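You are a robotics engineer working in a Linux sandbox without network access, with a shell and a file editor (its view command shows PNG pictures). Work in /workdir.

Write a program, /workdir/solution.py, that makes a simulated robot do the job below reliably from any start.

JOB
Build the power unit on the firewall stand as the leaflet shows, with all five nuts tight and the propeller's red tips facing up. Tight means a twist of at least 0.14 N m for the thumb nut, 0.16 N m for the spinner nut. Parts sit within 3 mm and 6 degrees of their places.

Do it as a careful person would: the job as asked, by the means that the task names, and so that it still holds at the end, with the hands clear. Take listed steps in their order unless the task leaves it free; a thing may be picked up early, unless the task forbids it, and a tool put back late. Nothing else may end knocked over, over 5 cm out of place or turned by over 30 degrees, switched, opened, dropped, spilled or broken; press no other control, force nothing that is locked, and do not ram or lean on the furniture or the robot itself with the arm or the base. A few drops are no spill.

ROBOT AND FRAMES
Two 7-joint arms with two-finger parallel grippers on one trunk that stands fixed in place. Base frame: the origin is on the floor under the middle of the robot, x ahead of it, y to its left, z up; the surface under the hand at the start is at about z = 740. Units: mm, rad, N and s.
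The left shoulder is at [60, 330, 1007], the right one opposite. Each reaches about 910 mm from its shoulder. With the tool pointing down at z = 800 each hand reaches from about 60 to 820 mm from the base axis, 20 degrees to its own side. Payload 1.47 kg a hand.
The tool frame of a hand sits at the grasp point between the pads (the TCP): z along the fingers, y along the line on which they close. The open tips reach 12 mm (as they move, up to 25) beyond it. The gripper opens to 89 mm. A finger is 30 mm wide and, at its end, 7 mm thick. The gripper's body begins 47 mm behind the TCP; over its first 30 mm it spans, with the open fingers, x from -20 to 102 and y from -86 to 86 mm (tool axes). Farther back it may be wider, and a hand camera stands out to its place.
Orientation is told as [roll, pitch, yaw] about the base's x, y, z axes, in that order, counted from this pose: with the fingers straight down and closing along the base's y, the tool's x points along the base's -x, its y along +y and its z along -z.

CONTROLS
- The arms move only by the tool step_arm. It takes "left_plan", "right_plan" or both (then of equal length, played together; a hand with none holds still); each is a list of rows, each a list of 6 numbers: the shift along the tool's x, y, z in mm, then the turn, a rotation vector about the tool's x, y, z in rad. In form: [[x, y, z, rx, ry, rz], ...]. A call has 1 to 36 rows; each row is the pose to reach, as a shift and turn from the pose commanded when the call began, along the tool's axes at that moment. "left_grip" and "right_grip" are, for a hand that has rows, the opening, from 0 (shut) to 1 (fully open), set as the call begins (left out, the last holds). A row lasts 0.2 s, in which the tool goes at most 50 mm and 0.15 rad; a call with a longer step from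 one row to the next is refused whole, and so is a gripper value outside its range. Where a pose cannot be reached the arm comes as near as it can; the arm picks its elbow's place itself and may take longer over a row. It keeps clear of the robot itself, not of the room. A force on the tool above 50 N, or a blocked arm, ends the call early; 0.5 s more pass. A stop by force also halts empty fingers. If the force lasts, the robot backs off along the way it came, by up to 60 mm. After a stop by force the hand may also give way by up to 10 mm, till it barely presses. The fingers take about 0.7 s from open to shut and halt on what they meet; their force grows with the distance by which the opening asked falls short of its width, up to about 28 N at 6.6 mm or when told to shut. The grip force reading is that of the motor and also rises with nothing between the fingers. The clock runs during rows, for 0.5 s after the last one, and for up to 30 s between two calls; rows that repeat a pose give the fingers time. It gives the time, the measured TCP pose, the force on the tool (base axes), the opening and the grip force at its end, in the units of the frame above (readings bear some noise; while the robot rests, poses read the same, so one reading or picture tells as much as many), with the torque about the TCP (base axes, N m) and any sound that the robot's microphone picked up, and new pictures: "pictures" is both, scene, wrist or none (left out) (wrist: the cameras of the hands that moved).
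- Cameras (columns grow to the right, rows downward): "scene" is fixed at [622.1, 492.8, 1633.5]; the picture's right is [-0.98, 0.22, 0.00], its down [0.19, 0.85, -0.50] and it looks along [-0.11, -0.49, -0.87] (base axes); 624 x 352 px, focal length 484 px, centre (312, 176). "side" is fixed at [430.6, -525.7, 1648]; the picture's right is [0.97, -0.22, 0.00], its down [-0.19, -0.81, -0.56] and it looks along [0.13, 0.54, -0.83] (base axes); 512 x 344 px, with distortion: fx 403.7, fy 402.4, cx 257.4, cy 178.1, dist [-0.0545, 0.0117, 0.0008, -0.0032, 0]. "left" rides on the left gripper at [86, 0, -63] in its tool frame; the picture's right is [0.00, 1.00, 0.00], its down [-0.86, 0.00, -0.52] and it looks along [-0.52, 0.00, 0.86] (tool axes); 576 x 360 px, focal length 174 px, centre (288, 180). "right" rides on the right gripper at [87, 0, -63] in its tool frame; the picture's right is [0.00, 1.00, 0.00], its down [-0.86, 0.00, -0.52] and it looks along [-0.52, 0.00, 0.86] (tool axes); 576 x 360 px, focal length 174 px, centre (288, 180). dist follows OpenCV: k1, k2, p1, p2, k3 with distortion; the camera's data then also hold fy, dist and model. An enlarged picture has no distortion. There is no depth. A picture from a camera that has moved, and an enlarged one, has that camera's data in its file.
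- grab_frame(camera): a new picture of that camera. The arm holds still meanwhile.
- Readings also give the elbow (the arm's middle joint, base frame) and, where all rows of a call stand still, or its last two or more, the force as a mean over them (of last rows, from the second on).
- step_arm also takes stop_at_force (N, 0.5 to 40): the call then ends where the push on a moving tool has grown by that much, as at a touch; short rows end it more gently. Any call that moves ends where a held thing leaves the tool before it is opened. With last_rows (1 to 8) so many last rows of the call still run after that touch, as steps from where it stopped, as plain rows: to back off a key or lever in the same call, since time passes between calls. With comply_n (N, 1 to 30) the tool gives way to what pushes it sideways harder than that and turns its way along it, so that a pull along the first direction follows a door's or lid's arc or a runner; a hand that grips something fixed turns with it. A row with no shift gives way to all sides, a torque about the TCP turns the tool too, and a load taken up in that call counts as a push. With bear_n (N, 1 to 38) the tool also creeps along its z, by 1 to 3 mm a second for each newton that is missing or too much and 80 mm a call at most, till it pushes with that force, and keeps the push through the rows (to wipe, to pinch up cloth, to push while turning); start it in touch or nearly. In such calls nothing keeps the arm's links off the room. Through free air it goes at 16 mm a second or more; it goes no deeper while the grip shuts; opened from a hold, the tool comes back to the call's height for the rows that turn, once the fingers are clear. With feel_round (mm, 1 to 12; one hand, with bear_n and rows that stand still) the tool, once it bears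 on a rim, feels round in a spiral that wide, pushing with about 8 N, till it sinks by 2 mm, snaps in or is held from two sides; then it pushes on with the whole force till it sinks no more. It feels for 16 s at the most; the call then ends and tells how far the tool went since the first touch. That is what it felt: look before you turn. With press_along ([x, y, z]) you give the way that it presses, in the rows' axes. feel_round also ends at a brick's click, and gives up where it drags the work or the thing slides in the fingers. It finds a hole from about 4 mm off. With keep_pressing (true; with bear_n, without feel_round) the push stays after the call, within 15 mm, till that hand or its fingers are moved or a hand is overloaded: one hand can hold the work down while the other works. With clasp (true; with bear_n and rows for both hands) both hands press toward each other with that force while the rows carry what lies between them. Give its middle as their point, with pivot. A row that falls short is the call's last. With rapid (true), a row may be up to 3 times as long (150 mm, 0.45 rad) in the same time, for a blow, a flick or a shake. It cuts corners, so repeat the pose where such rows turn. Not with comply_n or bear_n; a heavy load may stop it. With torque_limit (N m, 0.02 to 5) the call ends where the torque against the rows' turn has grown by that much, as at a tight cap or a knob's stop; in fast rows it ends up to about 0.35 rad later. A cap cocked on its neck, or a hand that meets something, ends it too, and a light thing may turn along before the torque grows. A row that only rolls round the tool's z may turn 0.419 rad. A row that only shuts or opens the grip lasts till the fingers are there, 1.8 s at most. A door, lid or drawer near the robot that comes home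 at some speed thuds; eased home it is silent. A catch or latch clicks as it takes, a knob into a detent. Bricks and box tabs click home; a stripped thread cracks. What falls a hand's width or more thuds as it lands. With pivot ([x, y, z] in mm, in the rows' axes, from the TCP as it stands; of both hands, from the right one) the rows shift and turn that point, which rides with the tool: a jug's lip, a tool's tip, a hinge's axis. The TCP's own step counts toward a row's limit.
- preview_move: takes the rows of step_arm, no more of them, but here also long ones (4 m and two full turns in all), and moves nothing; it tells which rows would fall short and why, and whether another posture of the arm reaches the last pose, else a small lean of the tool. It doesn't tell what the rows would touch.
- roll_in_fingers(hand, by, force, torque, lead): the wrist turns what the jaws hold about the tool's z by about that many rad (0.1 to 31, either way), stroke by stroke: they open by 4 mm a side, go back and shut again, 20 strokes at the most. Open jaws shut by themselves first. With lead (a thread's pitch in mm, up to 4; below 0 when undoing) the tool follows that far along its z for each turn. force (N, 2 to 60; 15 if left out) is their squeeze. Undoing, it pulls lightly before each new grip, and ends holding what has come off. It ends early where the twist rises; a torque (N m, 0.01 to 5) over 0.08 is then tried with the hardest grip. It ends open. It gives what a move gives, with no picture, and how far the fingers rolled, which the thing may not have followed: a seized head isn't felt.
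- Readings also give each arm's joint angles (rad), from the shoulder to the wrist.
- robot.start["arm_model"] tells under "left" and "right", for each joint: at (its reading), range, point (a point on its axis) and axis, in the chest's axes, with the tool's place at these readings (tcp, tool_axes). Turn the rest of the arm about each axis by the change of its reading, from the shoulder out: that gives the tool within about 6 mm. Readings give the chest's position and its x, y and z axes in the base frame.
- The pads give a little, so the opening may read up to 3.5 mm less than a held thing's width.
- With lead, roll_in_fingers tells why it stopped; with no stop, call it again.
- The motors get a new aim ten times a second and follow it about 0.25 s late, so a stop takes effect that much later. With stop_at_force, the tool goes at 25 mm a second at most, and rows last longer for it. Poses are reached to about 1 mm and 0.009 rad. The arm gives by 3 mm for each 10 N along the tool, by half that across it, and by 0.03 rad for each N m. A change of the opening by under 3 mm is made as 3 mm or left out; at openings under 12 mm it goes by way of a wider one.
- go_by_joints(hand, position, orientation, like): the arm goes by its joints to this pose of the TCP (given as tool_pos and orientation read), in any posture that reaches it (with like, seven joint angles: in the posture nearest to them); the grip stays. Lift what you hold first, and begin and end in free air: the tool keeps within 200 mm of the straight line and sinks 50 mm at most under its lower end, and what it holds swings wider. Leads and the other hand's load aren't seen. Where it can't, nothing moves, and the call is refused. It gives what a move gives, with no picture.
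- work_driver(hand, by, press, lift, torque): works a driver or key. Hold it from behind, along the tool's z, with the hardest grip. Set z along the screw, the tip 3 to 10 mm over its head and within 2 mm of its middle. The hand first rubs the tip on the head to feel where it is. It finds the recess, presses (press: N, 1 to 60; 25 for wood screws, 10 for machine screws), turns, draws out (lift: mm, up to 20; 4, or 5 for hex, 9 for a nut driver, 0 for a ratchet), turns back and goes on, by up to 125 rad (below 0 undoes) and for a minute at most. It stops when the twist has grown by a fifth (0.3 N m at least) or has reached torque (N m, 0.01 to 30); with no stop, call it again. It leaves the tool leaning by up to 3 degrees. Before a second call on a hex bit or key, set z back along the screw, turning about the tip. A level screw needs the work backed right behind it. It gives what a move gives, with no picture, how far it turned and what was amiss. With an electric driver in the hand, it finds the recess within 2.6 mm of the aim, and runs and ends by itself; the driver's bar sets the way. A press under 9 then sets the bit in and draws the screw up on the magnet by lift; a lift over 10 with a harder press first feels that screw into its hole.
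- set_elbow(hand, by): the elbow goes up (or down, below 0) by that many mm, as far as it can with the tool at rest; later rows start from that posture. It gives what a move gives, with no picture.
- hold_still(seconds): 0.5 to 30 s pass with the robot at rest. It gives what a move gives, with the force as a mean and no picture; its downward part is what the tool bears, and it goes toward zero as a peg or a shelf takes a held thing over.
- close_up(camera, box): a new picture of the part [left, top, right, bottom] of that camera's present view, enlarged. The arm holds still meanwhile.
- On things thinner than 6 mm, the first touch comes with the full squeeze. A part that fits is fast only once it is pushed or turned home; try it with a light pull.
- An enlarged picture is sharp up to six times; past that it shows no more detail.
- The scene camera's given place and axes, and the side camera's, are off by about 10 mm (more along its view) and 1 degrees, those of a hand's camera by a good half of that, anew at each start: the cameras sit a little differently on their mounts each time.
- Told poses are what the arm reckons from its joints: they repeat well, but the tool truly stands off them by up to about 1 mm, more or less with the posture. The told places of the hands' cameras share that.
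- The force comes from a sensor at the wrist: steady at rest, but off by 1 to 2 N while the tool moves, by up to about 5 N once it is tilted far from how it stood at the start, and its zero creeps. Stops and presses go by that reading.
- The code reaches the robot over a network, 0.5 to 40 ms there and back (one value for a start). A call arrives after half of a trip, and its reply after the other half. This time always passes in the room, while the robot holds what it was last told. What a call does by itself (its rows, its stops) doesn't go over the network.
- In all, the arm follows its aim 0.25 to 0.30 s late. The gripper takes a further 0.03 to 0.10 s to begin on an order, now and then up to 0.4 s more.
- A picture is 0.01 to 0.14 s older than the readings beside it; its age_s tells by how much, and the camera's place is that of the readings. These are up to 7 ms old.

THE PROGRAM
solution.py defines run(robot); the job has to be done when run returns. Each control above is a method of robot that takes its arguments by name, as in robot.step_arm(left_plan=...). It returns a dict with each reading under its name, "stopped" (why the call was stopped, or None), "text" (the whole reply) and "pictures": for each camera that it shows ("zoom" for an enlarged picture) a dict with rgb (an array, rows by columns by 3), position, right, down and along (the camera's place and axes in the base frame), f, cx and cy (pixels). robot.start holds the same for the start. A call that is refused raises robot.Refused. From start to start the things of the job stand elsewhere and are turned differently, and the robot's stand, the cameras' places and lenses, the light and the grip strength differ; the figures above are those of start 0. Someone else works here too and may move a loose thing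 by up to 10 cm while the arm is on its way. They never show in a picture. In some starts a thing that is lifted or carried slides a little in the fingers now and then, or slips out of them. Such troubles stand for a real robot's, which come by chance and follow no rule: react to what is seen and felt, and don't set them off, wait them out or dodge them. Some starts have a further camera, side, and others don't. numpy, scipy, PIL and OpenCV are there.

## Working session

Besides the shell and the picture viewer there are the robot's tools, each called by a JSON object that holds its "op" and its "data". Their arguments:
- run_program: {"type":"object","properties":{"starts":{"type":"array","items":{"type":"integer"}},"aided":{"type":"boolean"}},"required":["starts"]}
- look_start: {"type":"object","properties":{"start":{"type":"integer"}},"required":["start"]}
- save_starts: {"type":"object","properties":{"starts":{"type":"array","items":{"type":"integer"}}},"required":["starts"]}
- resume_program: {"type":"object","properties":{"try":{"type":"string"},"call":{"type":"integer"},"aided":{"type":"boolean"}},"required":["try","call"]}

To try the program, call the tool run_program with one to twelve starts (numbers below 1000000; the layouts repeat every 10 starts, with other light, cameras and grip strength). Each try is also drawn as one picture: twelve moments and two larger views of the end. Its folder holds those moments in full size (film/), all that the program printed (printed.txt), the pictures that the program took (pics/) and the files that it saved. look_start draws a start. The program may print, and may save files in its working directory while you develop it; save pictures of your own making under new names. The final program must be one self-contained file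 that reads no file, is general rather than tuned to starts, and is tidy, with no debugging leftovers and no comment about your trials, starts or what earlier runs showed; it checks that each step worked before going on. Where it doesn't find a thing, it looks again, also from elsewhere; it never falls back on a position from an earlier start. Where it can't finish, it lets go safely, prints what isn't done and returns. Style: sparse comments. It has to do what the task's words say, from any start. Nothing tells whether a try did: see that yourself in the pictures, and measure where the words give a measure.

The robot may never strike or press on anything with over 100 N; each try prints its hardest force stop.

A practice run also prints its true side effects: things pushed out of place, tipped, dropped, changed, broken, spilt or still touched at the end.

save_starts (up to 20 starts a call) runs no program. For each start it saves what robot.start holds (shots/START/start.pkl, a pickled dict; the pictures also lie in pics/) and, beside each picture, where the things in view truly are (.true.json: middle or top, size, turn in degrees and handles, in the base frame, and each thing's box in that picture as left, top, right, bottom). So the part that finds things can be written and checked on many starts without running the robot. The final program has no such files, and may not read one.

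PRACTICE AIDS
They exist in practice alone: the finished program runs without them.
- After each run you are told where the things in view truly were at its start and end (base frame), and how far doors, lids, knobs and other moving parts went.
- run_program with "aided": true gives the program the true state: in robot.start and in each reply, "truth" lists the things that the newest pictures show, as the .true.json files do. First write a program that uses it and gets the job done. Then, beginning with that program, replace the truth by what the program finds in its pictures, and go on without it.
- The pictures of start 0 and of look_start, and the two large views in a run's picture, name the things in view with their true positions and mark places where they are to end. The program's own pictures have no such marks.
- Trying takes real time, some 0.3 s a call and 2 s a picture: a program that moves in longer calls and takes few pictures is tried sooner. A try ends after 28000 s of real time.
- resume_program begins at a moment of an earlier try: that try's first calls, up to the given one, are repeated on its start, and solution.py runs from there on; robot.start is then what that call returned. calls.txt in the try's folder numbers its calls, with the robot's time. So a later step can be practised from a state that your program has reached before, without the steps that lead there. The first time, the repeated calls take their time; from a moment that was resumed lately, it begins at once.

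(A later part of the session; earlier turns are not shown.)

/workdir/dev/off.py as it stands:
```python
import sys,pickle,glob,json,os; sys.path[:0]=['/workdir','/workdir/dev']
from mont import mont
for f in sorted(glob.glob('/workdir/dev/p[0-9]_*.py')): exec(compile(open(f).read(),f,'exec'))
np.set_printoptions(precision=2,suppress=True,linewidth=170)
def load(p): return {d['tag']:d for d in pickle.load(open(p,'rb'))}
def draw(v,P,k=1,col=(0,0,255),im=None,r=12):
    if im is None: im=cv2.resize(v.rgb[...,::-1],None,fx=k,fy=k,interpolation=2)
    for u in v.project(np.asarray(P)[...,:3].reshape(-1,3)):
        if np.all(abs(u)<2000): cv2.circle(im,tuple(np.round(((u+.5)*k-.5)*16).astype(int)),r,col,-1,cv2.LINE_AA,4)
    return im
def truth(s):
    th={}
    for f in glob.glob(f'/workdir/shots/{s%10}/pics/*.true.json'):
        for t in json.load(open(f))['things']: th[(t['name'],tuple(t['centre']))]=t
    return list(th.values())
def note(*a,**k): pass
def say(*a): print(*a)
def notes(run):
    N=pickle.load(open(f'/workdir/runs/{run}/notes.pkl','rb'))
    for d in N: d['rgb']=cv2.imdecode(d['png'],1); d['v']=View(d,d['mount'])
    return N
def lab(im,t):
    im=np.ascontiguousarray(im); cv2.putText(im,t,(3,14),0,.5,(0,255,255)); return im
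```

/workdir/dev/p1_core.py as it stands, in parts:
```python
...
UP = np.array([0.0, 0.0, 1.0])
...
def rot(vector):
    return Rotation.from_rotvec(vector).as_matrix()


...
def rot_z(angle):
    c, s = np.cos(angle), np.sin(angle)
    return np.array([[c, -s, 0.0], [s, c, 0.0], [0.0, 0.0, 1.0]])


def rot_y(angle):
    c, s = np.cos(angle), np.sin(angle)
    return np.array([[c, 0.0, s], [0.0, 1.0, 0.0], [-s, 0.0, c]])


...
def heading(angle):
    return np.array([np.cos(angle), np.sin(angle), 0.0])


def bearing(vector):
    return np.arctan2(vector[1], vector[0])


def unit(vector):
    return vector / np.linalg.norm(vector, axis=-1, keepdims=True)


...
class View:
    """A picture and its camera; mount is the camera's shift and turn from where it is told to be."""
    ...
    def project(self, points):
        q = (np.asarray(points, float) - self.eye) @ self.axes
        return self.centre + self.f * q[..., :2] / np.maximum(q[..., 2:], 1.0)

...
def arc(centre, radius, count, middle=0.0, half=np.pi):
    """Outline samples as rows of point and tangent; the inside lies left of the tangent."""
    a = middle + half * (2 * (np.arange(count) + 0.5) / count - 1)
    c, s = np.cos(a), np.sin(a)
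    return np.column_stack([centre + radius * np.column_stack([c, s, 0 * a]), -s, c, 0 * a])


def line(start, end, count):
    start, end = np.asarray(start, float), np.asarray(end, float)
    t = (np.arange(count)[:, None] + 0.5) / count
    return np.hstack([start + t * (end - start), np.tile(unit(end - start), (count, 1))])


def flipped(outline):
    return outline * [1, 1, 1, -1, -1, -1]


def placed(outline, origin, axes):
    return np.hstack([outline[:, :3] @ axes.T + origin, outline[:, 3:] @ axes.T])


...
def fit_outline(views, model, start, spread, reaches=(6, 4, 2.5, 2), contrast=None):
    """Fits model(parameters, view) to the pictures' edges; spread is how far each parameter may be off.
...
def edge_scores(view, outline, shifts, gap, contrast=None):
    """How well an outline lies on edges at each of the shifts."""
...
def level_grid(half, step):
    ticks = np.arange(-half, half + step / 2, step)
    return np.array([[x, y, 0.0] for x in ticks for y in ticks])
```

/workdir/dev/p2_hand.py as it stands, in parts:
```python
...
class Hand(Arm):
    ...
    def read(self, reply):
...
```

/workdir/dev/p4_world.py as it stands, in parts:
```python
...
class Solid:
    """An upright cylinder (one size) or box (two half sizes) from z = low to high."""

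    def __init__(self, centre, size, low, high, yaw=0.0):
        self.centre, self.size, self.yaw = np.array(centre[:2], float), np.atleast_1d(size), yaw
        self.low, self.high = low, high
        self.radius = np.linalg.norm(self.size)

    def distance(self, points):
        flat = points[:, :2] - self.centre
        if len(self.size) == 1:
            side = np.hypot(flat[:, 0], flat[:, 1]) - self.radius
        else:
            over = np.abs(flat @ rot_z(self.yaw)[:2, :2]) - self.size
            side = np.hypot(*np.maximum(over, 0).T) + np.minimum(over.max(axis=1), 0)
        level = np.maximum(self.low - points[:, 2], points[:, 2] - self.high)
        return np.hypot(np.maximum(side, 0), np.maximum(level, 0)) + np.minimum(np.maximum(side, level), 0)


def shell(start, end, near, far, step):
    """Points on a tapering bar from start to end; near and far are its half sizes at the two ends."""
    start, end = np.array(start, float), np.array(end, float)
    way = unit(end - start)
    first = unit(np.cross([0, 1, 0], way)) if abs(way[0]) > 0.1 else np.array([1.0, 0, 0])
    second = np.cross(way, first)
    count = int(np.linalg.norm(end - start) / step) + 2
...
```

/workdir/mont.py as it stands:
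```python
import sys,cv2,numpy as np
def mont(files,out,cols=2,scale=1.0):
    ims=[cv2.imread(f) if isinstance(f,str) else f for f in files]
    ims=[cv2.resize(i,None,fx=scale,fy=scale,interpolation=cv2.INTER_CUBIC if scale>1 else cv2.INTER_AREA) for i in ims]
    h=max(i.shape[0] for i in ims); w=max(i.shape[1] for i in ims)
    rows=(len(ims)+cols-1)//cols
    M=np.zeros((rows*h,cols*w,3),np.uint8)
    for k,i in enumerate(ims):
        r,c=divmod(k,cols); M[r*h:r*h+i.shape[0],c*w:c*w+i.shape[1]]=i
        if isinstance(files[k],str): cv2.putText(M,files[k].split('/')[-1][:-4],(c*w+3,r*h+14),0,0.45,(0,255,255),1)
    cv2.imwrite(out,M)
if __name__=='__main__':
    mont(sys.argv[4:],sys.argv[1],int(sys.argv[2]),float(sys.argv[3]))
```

View /tmp/m.png

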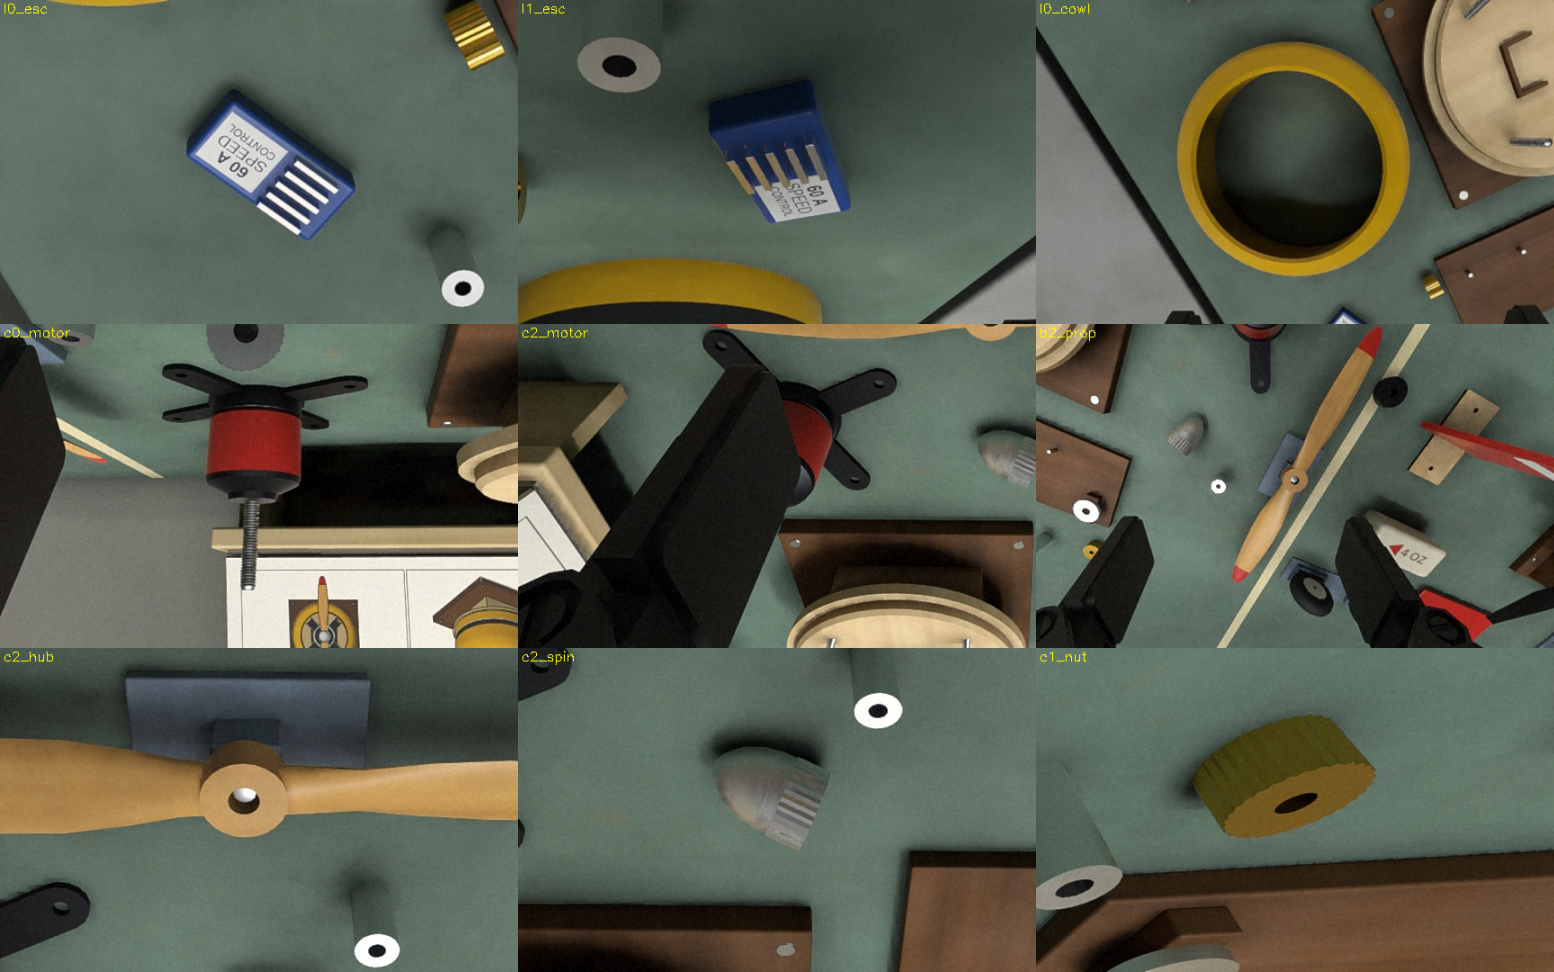

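```bash
cd /workdir/dev; cat > t_shape.py <<'E'
from off import *
L=load('/workdir/runs/006_start0/log.pkl')
MR=np.r_[2.85,7.39,0.52,np.radians([0.04,0.09,-0.17])]; ML=np.r_[-2.99,-1.64,-0.63,np.radians([-0.04,0.25,0.9])]
def V(t): return View(L[t],ML if t[0]=='l' else MR)
def hull_idx(view,P): return cv2.convexHull(view.project(P).astype(np.float32),returnPoints=False,clockwise=True)[:,0]
def hull_out(view,P,idx,cnt): return np.vstack([line(P[a],P[b],c) for a,b,c in zip(idx,np.roll(idx,-1),cnt)])
def fit(views,pts,x,spread,extra=None):
    for reaches in((8,6),(4,3),(3,2),(2,2)):
        H={}
        for v in views:
            P=pts(x); i=hull_idx(v,P); u=v.project(P[i]); H[v]=(i,np.maximum(np.linalg.norm(u-np.roll(u,-1,0),axis=1)/4,1).astype(int))
        model=lambda x,v: np.vstack([hull_out(v,pts(x),*H[v])]+([extra(x)] if extra else []))
        x,sh=fit_outline(views,model,x,spread,reaches)
    print(x,sh); return x,[draw(v,model(x,v)) for v in views]
def rings(prof): return np.vstack([arc(z*UP,r,32)[:,:3] for r,z in prof])
def spin(x):
    prof=[(x[5],0),(x[5],x[6]),(x[7],18),(x[8],24),(x[9],30),(x[10],34),(1.0,x[11])]
    return (rings(prof)-18.5*UP)@(rot_z(x[3])@rot_y(x[4])).T+x[:3]
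x,ims=fit([V(t) for t in('b2_spin','b3_spin','c0_spin','c1_spin','c2_spin')],spin,np.r_[623,-164,752,np.radians([12,107]),13.5,12,12.5,11,8,5,37],[2,2,2,.1,.1,1,3,2,2,2,2,1])
print(np.degrees(x[3:5]))
def box(x):
    P=np.array([[a*(x[4]-i*1.2),b*(x[5]-j*1.2),c+k*(1.2 if c==0 else -1.2)] for a in(1,-1) for b in(1,-1) for c in(0,x[6]) for i,j,k in((0,1,1),(1,0,1),(1,1,0))])
    return P@rot_z(x[3]).T+x[:3]
def label(x):
    c=np.array([[x[7],-x[9],x[6]],[x[8],-x[9],x[6]],[x[8],x[9],x[6]],[x[7],x[9],x[6]]])
    return placed(np.vstack([line(a,b,12) for a,b in zip(c,np.roll(c,-1,0))]),x[:3],rot_z(x[3]))
x,i2=fit([V('l0_esc'),V('l1_esc')],box,np.r_[534,211,740,np.radians(26),27.5,13.5,12,2,24,11],[2,2,.3,.05,.3,.3,2,2,2,2],label)
def cowl(x): return rings([(x[3],0),(x[3],50),(x[4],62),(x[5],72),(x[6],81),(x[7],88)])+x[:3]
x,i3=fit([V(t) for t in('l0_cowl','l1_cowl','b1_cowl','c0_cowl')],cowl,np.r_[697,182,740,77,75.5,71.5,65,58,54,88],[2,2,.5,1,2,2,2,2,2,2],lambda x:flipped(arc(x[:3]+x[9]*UP,x[8],90)))
mont(ims+i2+i3,'/tmp/m.png',4,0.8)
E
python3 t_shape.py
```

```text
[ 623.87 -164.64  752.19    0.11    1.88   13.16    8.74   12.84   12.77    7.81    3.65   35.41] 0.31673306772908366
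[  6.23 107.72]
[533.15 211.02 739.84   0.45  26.81  13.37  11.49   0.46  24.68  10.19] 0.7616279069767442
[696.57 180.9  739.82  76.52  76.29  73.81  67.41  56.43  54.72  89.52] 0.6284622731614136
```

View /tmp/m.png

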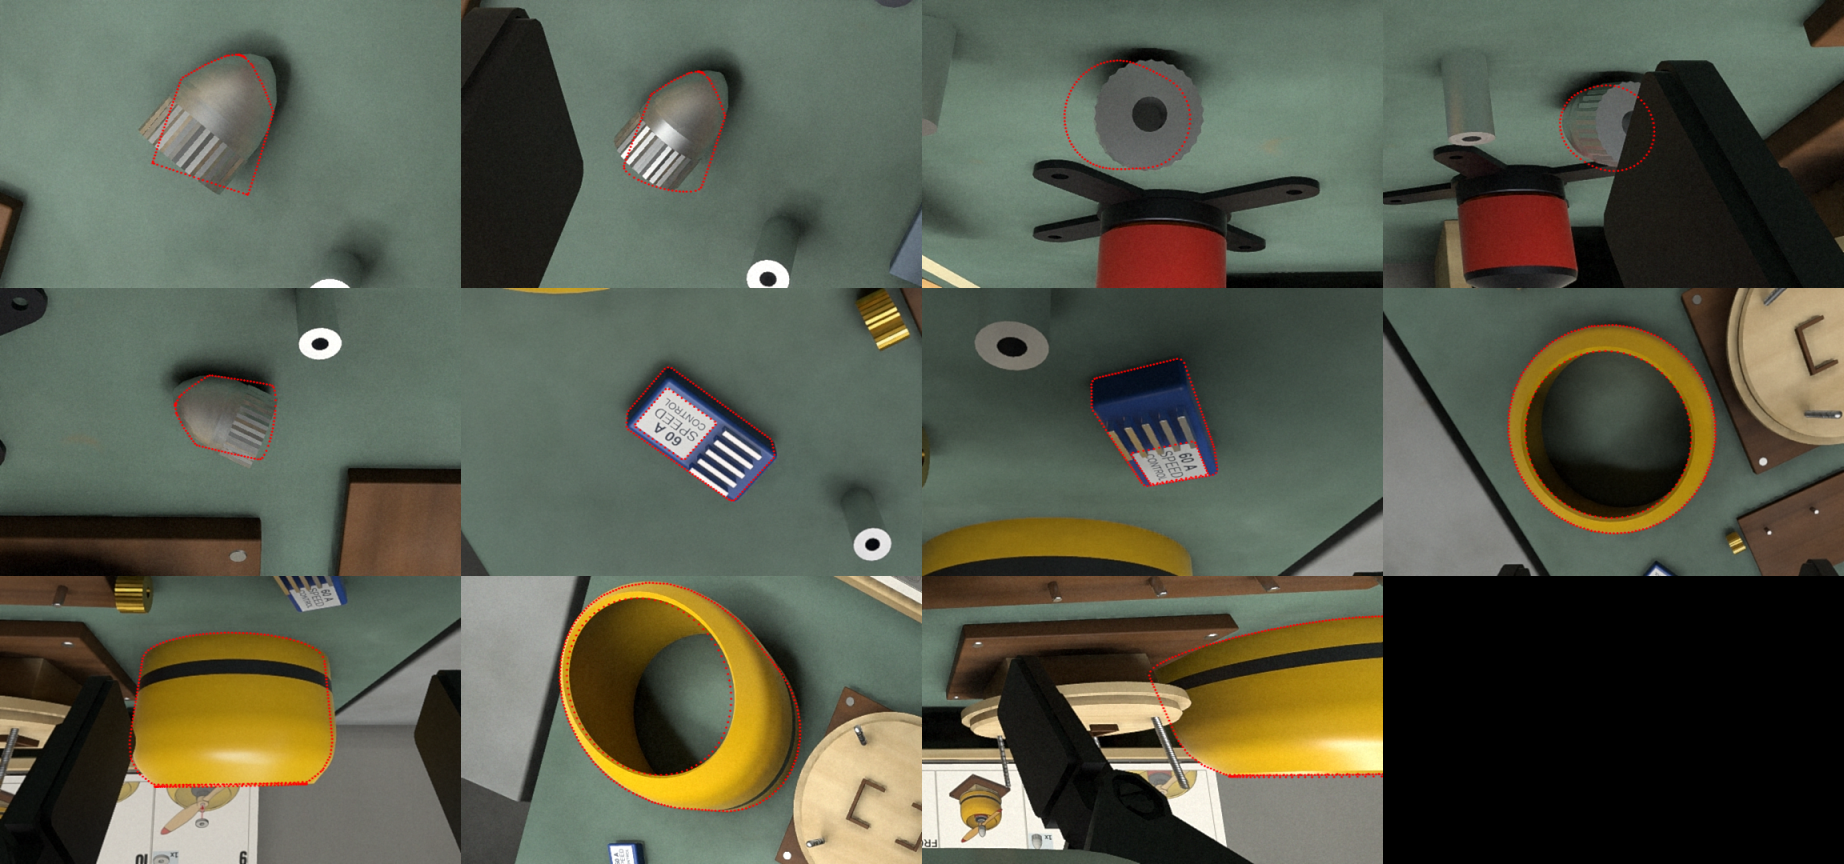

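```bash
cd /workdir/dev; python3 - <<'E'
s=open('t_shape.py').read()
a=s.index('def spin'); 
exec(s[:a])
def spin(x):
    prof=[(x[5],0),(x[5],x[6]),(x[7],18),(x[8],24),(x[9],30),(x[10],34),(1.0,x[11])]
    return (rings(prof)-18.5*UP)@(rot_z(x[3])@rot_y(x[4])).T+x[:3]
def ex(x):
    return None
x,ims=fit([V(t) for t in('b2_spin','b3_spin','c0_spin','c2_spin')],spin,np.r_[623,-164,752,np.radians([26,107]),13.5,12,12.5,11,8,5,37],[2,2,2,.1,.1,1,3,2,2,2,2,1])
print(np.degrees(x[3:5]))
def motor(x):
    o=[]
    for k in range(4):
        e=np.vstack([line([32,-x[4],x[5]],[x[6],-x[4],x[5]],14),arc(np.array([x[6],0,x[5]]),x[4],14,0,np.pi/2),line([x[6],x[4],x[5]],[32,x[4],x[5]],14),flipped(arc(np.array([x[7],0,x[5]]),x[8],14))])
        o.append(placed(e,x[:3],rot_z(x[3]+k*np.pi/2)))
    return np.vstack(o)
vs=[V(t) for t in('a0_motor','a1_motor','a3_motor','b2_motor','b3_motor','c2_motor')]
x,sh=fit_outline(vs,lambda x,v:motor(x),np.r_[747,-180,740,np.radians(-107+45),9,4,60,60,3],[2,2,.3,.03,1,1,1,1,1],(6,4,3,2,2)); print(x,sh)
mont(ims+[draw(v,motor(x),r=8) for v in vs[:4]],'/tmp/m.png',4,0.8)
E
```

```text
[ 623.24 -164.05  751.69    0.45    1.86   13.37    9.98   13.63   12.32    7.24    3.99   36.67] 0.32272727272727275
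[ 25.68 106.51]
[ 749.07 -180.63  739.81   -1.09    9.76    1.88   59.75   59.89    2.72] 0.5903801396431342
```

View /tmp/m.png

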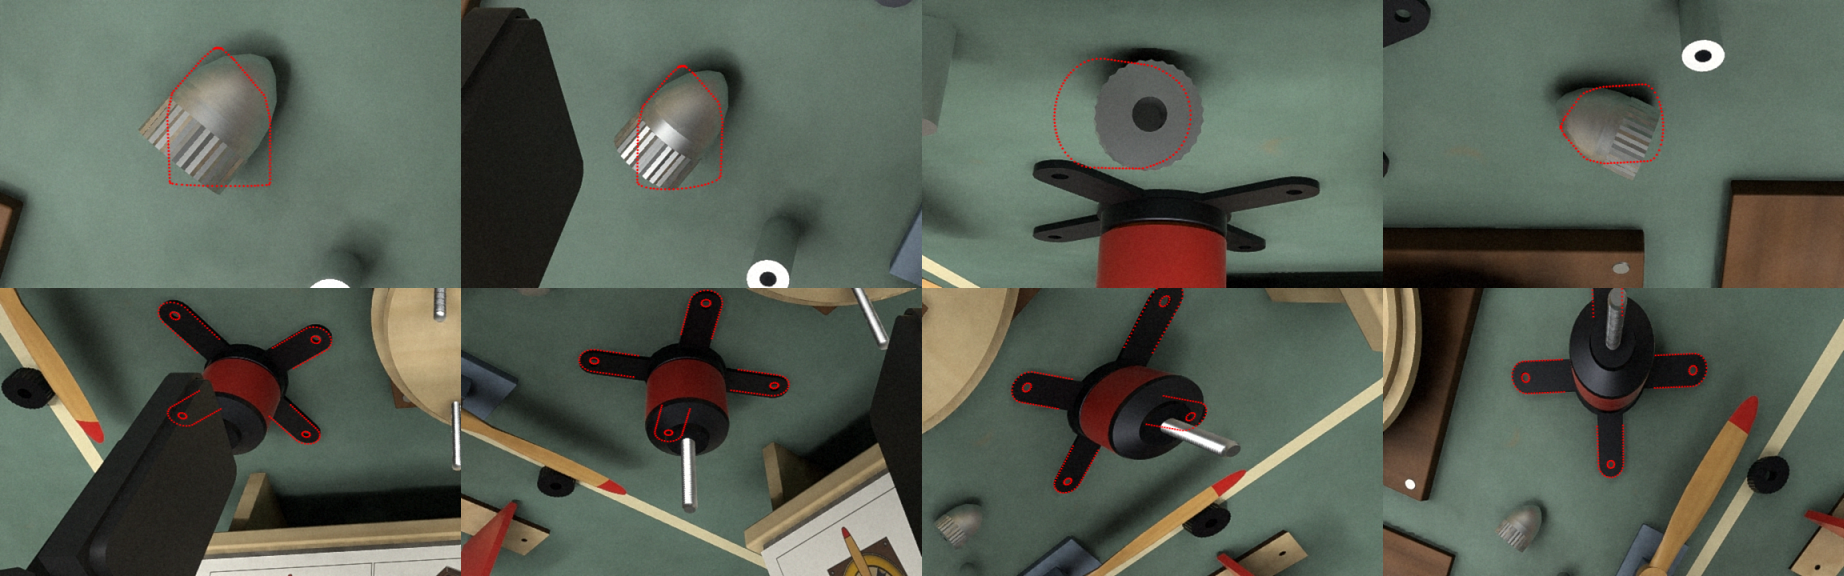

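```bash
cd /workdir/dev; python3 - <<'E'
s=open('t_shape.py').read()
a=s.index('def spin'); 
exec(s[:a])
def spin(x):
    prof=[(x[5],0),(x[5],x[6]),(x[7],18),(x[8],24),(x[9],30),(x[10],34),(1.0,x[11])]
    return (rings(prof)-18.5*UP)@(rot_z(x[3])@rot_y(x[4])).T+x[:3]
x,ims=fit([V(t) for t in('b2_spin','b3_spin','c0_spin','c2_spin')],spin,np.r_[623,-164,752,np.radians([-7,107]),13.5,12,12.5,11,8,5,37],[2,2,2,.1,.1,1,3,2,2,2,2,1])
print(np.degrees(x[3:5]))
def motor(x,v):
    o=[]
    for k in range(4):
        e=np.vstack([line([32,-x[4],0],[x[6],-x[4],0],14),arc(np.array([x[6],0,0]),x[4],14,0,np.pi/2),line([x[6],x[4],0],[32,x[4],0],14),flipped(arc(np.array([x[7],0,0]),x[8],14))])
        o.append(placed(e,x[:3],rot_z(x[3]+k*np.pi/2)))
    o=np.vstack(o); 
    if v not in F: F[v]=np.sum(np.cross(o[:,3:],UP)*(v.eye-o[:,:3]),1)<0
    o[:,2]+=x[5]*F[v]; return o
F={}
vs=[V(t) for t in('a0_motor','a1_motor','a3_motor','b2_motor','b3_motor','c2_motor')]
x,sh=fit_outline(vs,motor,np.r_[749,-180,740,np.radians(-107+45),9,4,60,60,3],[2,2,.3,.03,1,1,1,1,1],(6,4,3,2,2)); print(x,sh)
mont(ims,'/tmp/m.png',4,0.7)
E
```

```text
[ 624.38 -164.72  751.49   -0.24    1.86   12.56   11.7    12.75   11.63    9.29    6.07   37.47] 0.5011337868480725
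[-13.96 106.78]
[ 749.05 -180.7   739.99   -1.09    9.49    2.65   59.75   59.94    3.03] 0.5225155279503105
```

View /tmp/m.png

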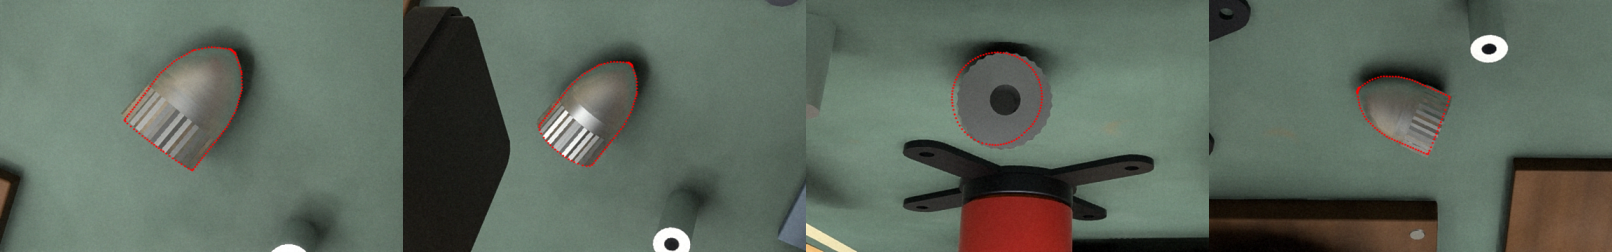

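```bash
cd /workdir/dev; cat > p5_see.py <<'E'


# ---------------------------------------------------------------- the parts

SIZES = {  # radius, radius of the hole, height
    "controller": (13.5, 0.0, 15.0), "standoff": (7.0, 3.0, 25.0), "motor": (25.0, 0.0, 93.0),
    "nut": (9.8, 2.5, 12.0), "cowl": (77.0, 54.5, 88.0), "driver": (13.8, 4.25, 10.0),
    "propeller": (12.0, 4.25, 12.0), "washer": (13.0, 4.25, 4.0), "spinner": (13.3, 4.0, 37.0),
    "board": (45.0, 0.0, 8.0)}
PROFILES = {
    "spinner": [(13.3, 0), (13.3, 13), (12.9, 18), (11.6, 24), (9.1, 30), (6.0, 34), (1.5, 37)],
    "cowl": [(76.7, 0), (76.7, 52), (76.0, 62), (73.5, 72), (67.0, 81), (57.5, 88)],
    "motor": [(25.0, 11), (25.0, 41)]}


def convex_body(kind):
    """Points whose hull is the part's main body."""
    if kind == "controller":
        return np.array([[x * (13.5 - i), y * (27.1 - j), 5.8 + z * (5.8 - k)]
                         for x, y, z in itertools.product((1, -1), repeat=3) for i, j, k in 1.2 - 1.2 * np.eye(3)])
    radius, _, height = SIZES[kind]
    return np.vstack([arc(z * UP, r, 48)[:, :3] for r, z in PROFILES.get(kind, [(radius, 0), (radius, height)])])


BODIES = {kind: convex_body(kind) for kind in SIZES}
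MOTOR_ARM = np.vstack([line([32, -9.3, 0], [60, -9.3, 0], 12), arc(np.array([60.0, 0, 0]), 9.3, 14, 0, np.pi / 2),
                       line([60, 9.3, 0], [32, 9.3, 0], 12), flipped(arc(np.array([60.0, 0, 0]), 3.0, 14))])


def rectangle(left, right, near, far, z, count):
    corners = np.array([[left, near, z], [right, near, z], [right, far, z], [left, far, z]], float)
    return np.vstack([line(a, b, count) for a, b in zip(corners, np.roll(corners, -1, axis=0))])


class Part:
    """foot is the middle of its underside; the third of its axes points to its top."""

    def __init__(self, kind, foot, yaw=0.0, tilt=0.0):
        self.kind, self.foot, self.axes = kind, np.array(foot, float), rot_z(yaw) @ rot_y(tilt)
        self.radius, self.hole, self.height = SIZES[kind]

    @property
    def yaw(self):
        return bearing(self.axes[:, 1]) - np.pi / 2

    @property
    def tilt(self):
        return np.arccos(np.clip(self.axes[2, 2], -1, 1))

    @property
    def lying(self):
        return self.tilt > 0.8

    @property
    def middle(self):
        return self.foot + self.axes[:, 2] * self.height / 2

    def points(self):
        return BODIES[self.kind] @ self.axes.T + self.foot

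    def solids(self):
        at, z, yaw = self.foot, self.foot[2], self.yaw
        if self.lying:
            heights = self.points()[:, 2]
            return [Solid(self.middle, (self.height / 2, self.radius), heights.min(), heights.max(), yaw)]
        if self.kind == "controller":
            return [Solid(at, (13.5, 27.5), z, z + 15, yaw)]
        if self.kind == "motor":
            return [Solid(at, r, z, z + h) for r, h in ((25, 43), (19, 48), (12.5, 53), (4, 93))] + [
                Solid(at, (69, 9), z, z + 4, yaw + a) for a in (0, np.pi / 2)]
        if self.kind == "cowl":
            return [Solid(at, r, z, z + h, bore=b) for r, b, h in ((78, 68, 70), (72, 60, 80), (64, 54, 88))]
        if self.kind == "propeller":
            return [Solid(at, 12, z, z + 12), Solid(at, (25, 8.5), z, z + 12, yaw)] + [
                Solid(at + way * 82 * heading(yaw), (58, 13), z - 2, z + 14, yaw) for way in (1, -1)]
        if self.kind == "board":
            return [Solid(at, (45, 118), z, z + 8, yaw), Solid(at + self.axes @ [-24, -96, 0], (17, 7), z, z + 16, yaw)
                    ] + [Solid(at + self.axes @ [24, y, 0], 2.5, z, z + 18) for y in (-46, 2, 50, 98)]
        return [Solid(at, self.radius, z, z + self.height)]

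    def silhouette(self, view, count):
        pixels = view.project(self.points())
        order = cv2.convexHull(pixels.astype(np.float32), returnPoints=False, clockwise=True)[:, 0]
        order = np.r_[order, order[0]]
        ends = np.r_[0, np.cumsum(np.linalg.norm(np.diff(pixels[order], axis=0), axis=1))]
        place = np.interp((np.arange(count) + 0.5) / count * ends[-1], ends, np.arange(len(ends)))
        first, second = (BODIES[self.kind][order[place.astype(int) + k]] for k in (0, 1))
        return np.hstack([first + (place % 1)[:, None] * (second - first), unit(second - first)])

    def outline(self, view):
        """The edges that show in a picture, in the part's own frame."""
        eye = (view.eye - self.foot) @ self.axes
        if self.kind == "motor":
            arms = np.vstack([placed(MOTOR_ARM, 0, rot_z(k * np.pi / 2)) for k in range(4)])
            arms[:, 2] = 3.5 * (np.sum(np.cross(arms[:, 3:], UP) * (eye - arms[:, :3]), axis=1) < 0)
            return np.vstack([arms, self.silhouette(view, 50)])
        edges = [self.silhouette(view, 40 if self.kind in ("standoff", "propeller") else 80)]
        if self.kind == "controller":
            edges.append(rectangle(-10.2, 10.2, 0.5, 24.7, 11.6, 10))
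        elif eye[2] < 0 or (eye[2] > self.height and self.kind != "spinner"):
            face = self.height * UP * (eye[2] > 0)
            rings = np.vstack([flipped(arc(face, self.hole, 80 if self.kind == "cowl" else 36))]
                              + [arc(face, self.radius, 50)] * (self.kind != "cowl"))
            edges.append(rings if eye[2] > 0 else flipped(rings))
        return np.vstack(edges)

    def fit(self, view, within, spread, frame=np.eye(3)):
        """Moves the part to where a picture shows it, and gives the share of its outline that was found.

        spread: how far it may be off along and about the axes of frame.
        """
        scale = view.scale(self.middle)
        step = max(within / 14, 1.0 / scale)
        shifts = level_grid(within, step)
        scores = edge_scores(view, placed(self.outline(view), self.foot, self.axes), shifts, max(1.5, step * scale))
        self.foot = self.foot + shifts[np.argmax(scores)]
        middle, axes, x = self.middle, self.axes, np.zeros(6)

        def pose(x):
            turned = rot(frame @ x[3:]) @ axes
            return middle + frame @ x[:3] - turned[:, 2] * self.height / 2, turned

        for reaches in ((max(5, 1.5 * step * scale), 4), (4, 3, 2.5)):
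            outline = self.outline(view)
            x, share = fit_outline([view], lambda x, _: placed(outline, *pose(x)), x, spread, reaches)
            self.foot, self.axes = pose(x)
        note("fit", view, kind=self.kind, foot=self.foot, axes=self.axes, share=share, pts=placed(outline, self.foot, self.axes))  #DBG
        return share
E
python3 - <<'E'
s=open('p4_world.py').read()
s=s.replace('''    """An upright cylinder (one size) or box (two half sizes) from z = low to high."""

    def __init__(self, centre, size, low, high, yaw=0.0):''','''    """An upright cylinder or tube (one size) or box (two half sizes) from z = low to high."""

    def __init__(self, centre, size, low, high, yaw=0.0, bore=-np.inf):''')
s=s.replace("self.low, self.high = low, high","self.low, self.high, self.bore = low, high, bore")
s=s.replace("            side = np.hypot(flat[:, 0], flat[:, 1]) - self.radius\n","            out = np.hypot(flat[:, 0], flat[:, 1])\n            side = np.maximum(out - self.radius, self.bore - out)\n")
s=s.replace('''        return np.hypot(np.maximum(side, 0), np.maximum(level, 0)) + np.minimum(np.maximum(side, level), 0)
''','''        return np.hypot(np.maximum(side, 0), np.maximum(level, 0)) + np.minimum(np.maximum(side, level), 0)

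    def points(self):
        if len(self.size) == 1:
            flat = arc(np.zeros(3), self.radius, int(self.radius / 2) + 6)[:, :3]
        else:
            flat = shell([0, 0, 0], [0, 0, 0.1], self.size, self.size, 12) @ rot_z(self.yaw).T
        return np.vstack([flat + [*self.centre, z] for z in (self.low, (self.low + self.high) / 2, self.high)])
''')
open('p4_world.py','w').write(s)
E
sed -n 1,40p p6_job.py
```

```text
# ---------------------------------------------------------------- planning

DOME = np.array([np.cos(e) * heading(a) - np.sin(e) * UP for e in (0, 0.6, 1.2) for a in np.arange(10) * 0.628])


class Grip:
    """A way to hold a part. rise: height of the lowest point of the fingers over the part's foot."""

    def __init__(self, hand, lean, width, rise, spare=14.0, aside=0.0, reach_in=None):
        self.hand, self.lean, self.width, self.opening = hand, lean, width, min(width + spare, FULL_OPEN)
        along = -np.clip(40 * lean, -10, 10) if reach_in is None else reach_in
        low = 15 * abs(np.sin(lean)) + along * np.sin(lean)
        axes = tool_axes(0, lean)
        self.foot = np.array([along, aside, tip_depth(width)]) - axes.T @ UP * (rise + low)

    def pose(self, foot, yaw):
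        return np.r_[foot - tool_axes(yaw, self.lean) @ self.foot, yaw, self.lean]


class Job:
    def __init__(self, robot):
        self.robot = robot
        self.hands = [Hand(robot, "right"), Hand(robot, "left")]
        self.stand = None
        self.parts = []
        self.built = []

    # ------------------------------------------------------------ room

    def on_stand(self, x, y, z):
        return at_height(self.stand[:3] + rot_z(self.stand[3]) @ [x, y, 0], z)

    def stud(self, index, z):
        return self.on_stand(*STUD_CIRCLE * heading(np.pi / 4 + index * np.pi / 2)[:2], z)

    def solids(self, but=()):
        centre = self.stand[:2]
        fixed = [Solid(centre, (3000, 3000), 0, TABLE), Solid(centre, (85, 85), 0, PLATE_Z, self.stand[3]),
```

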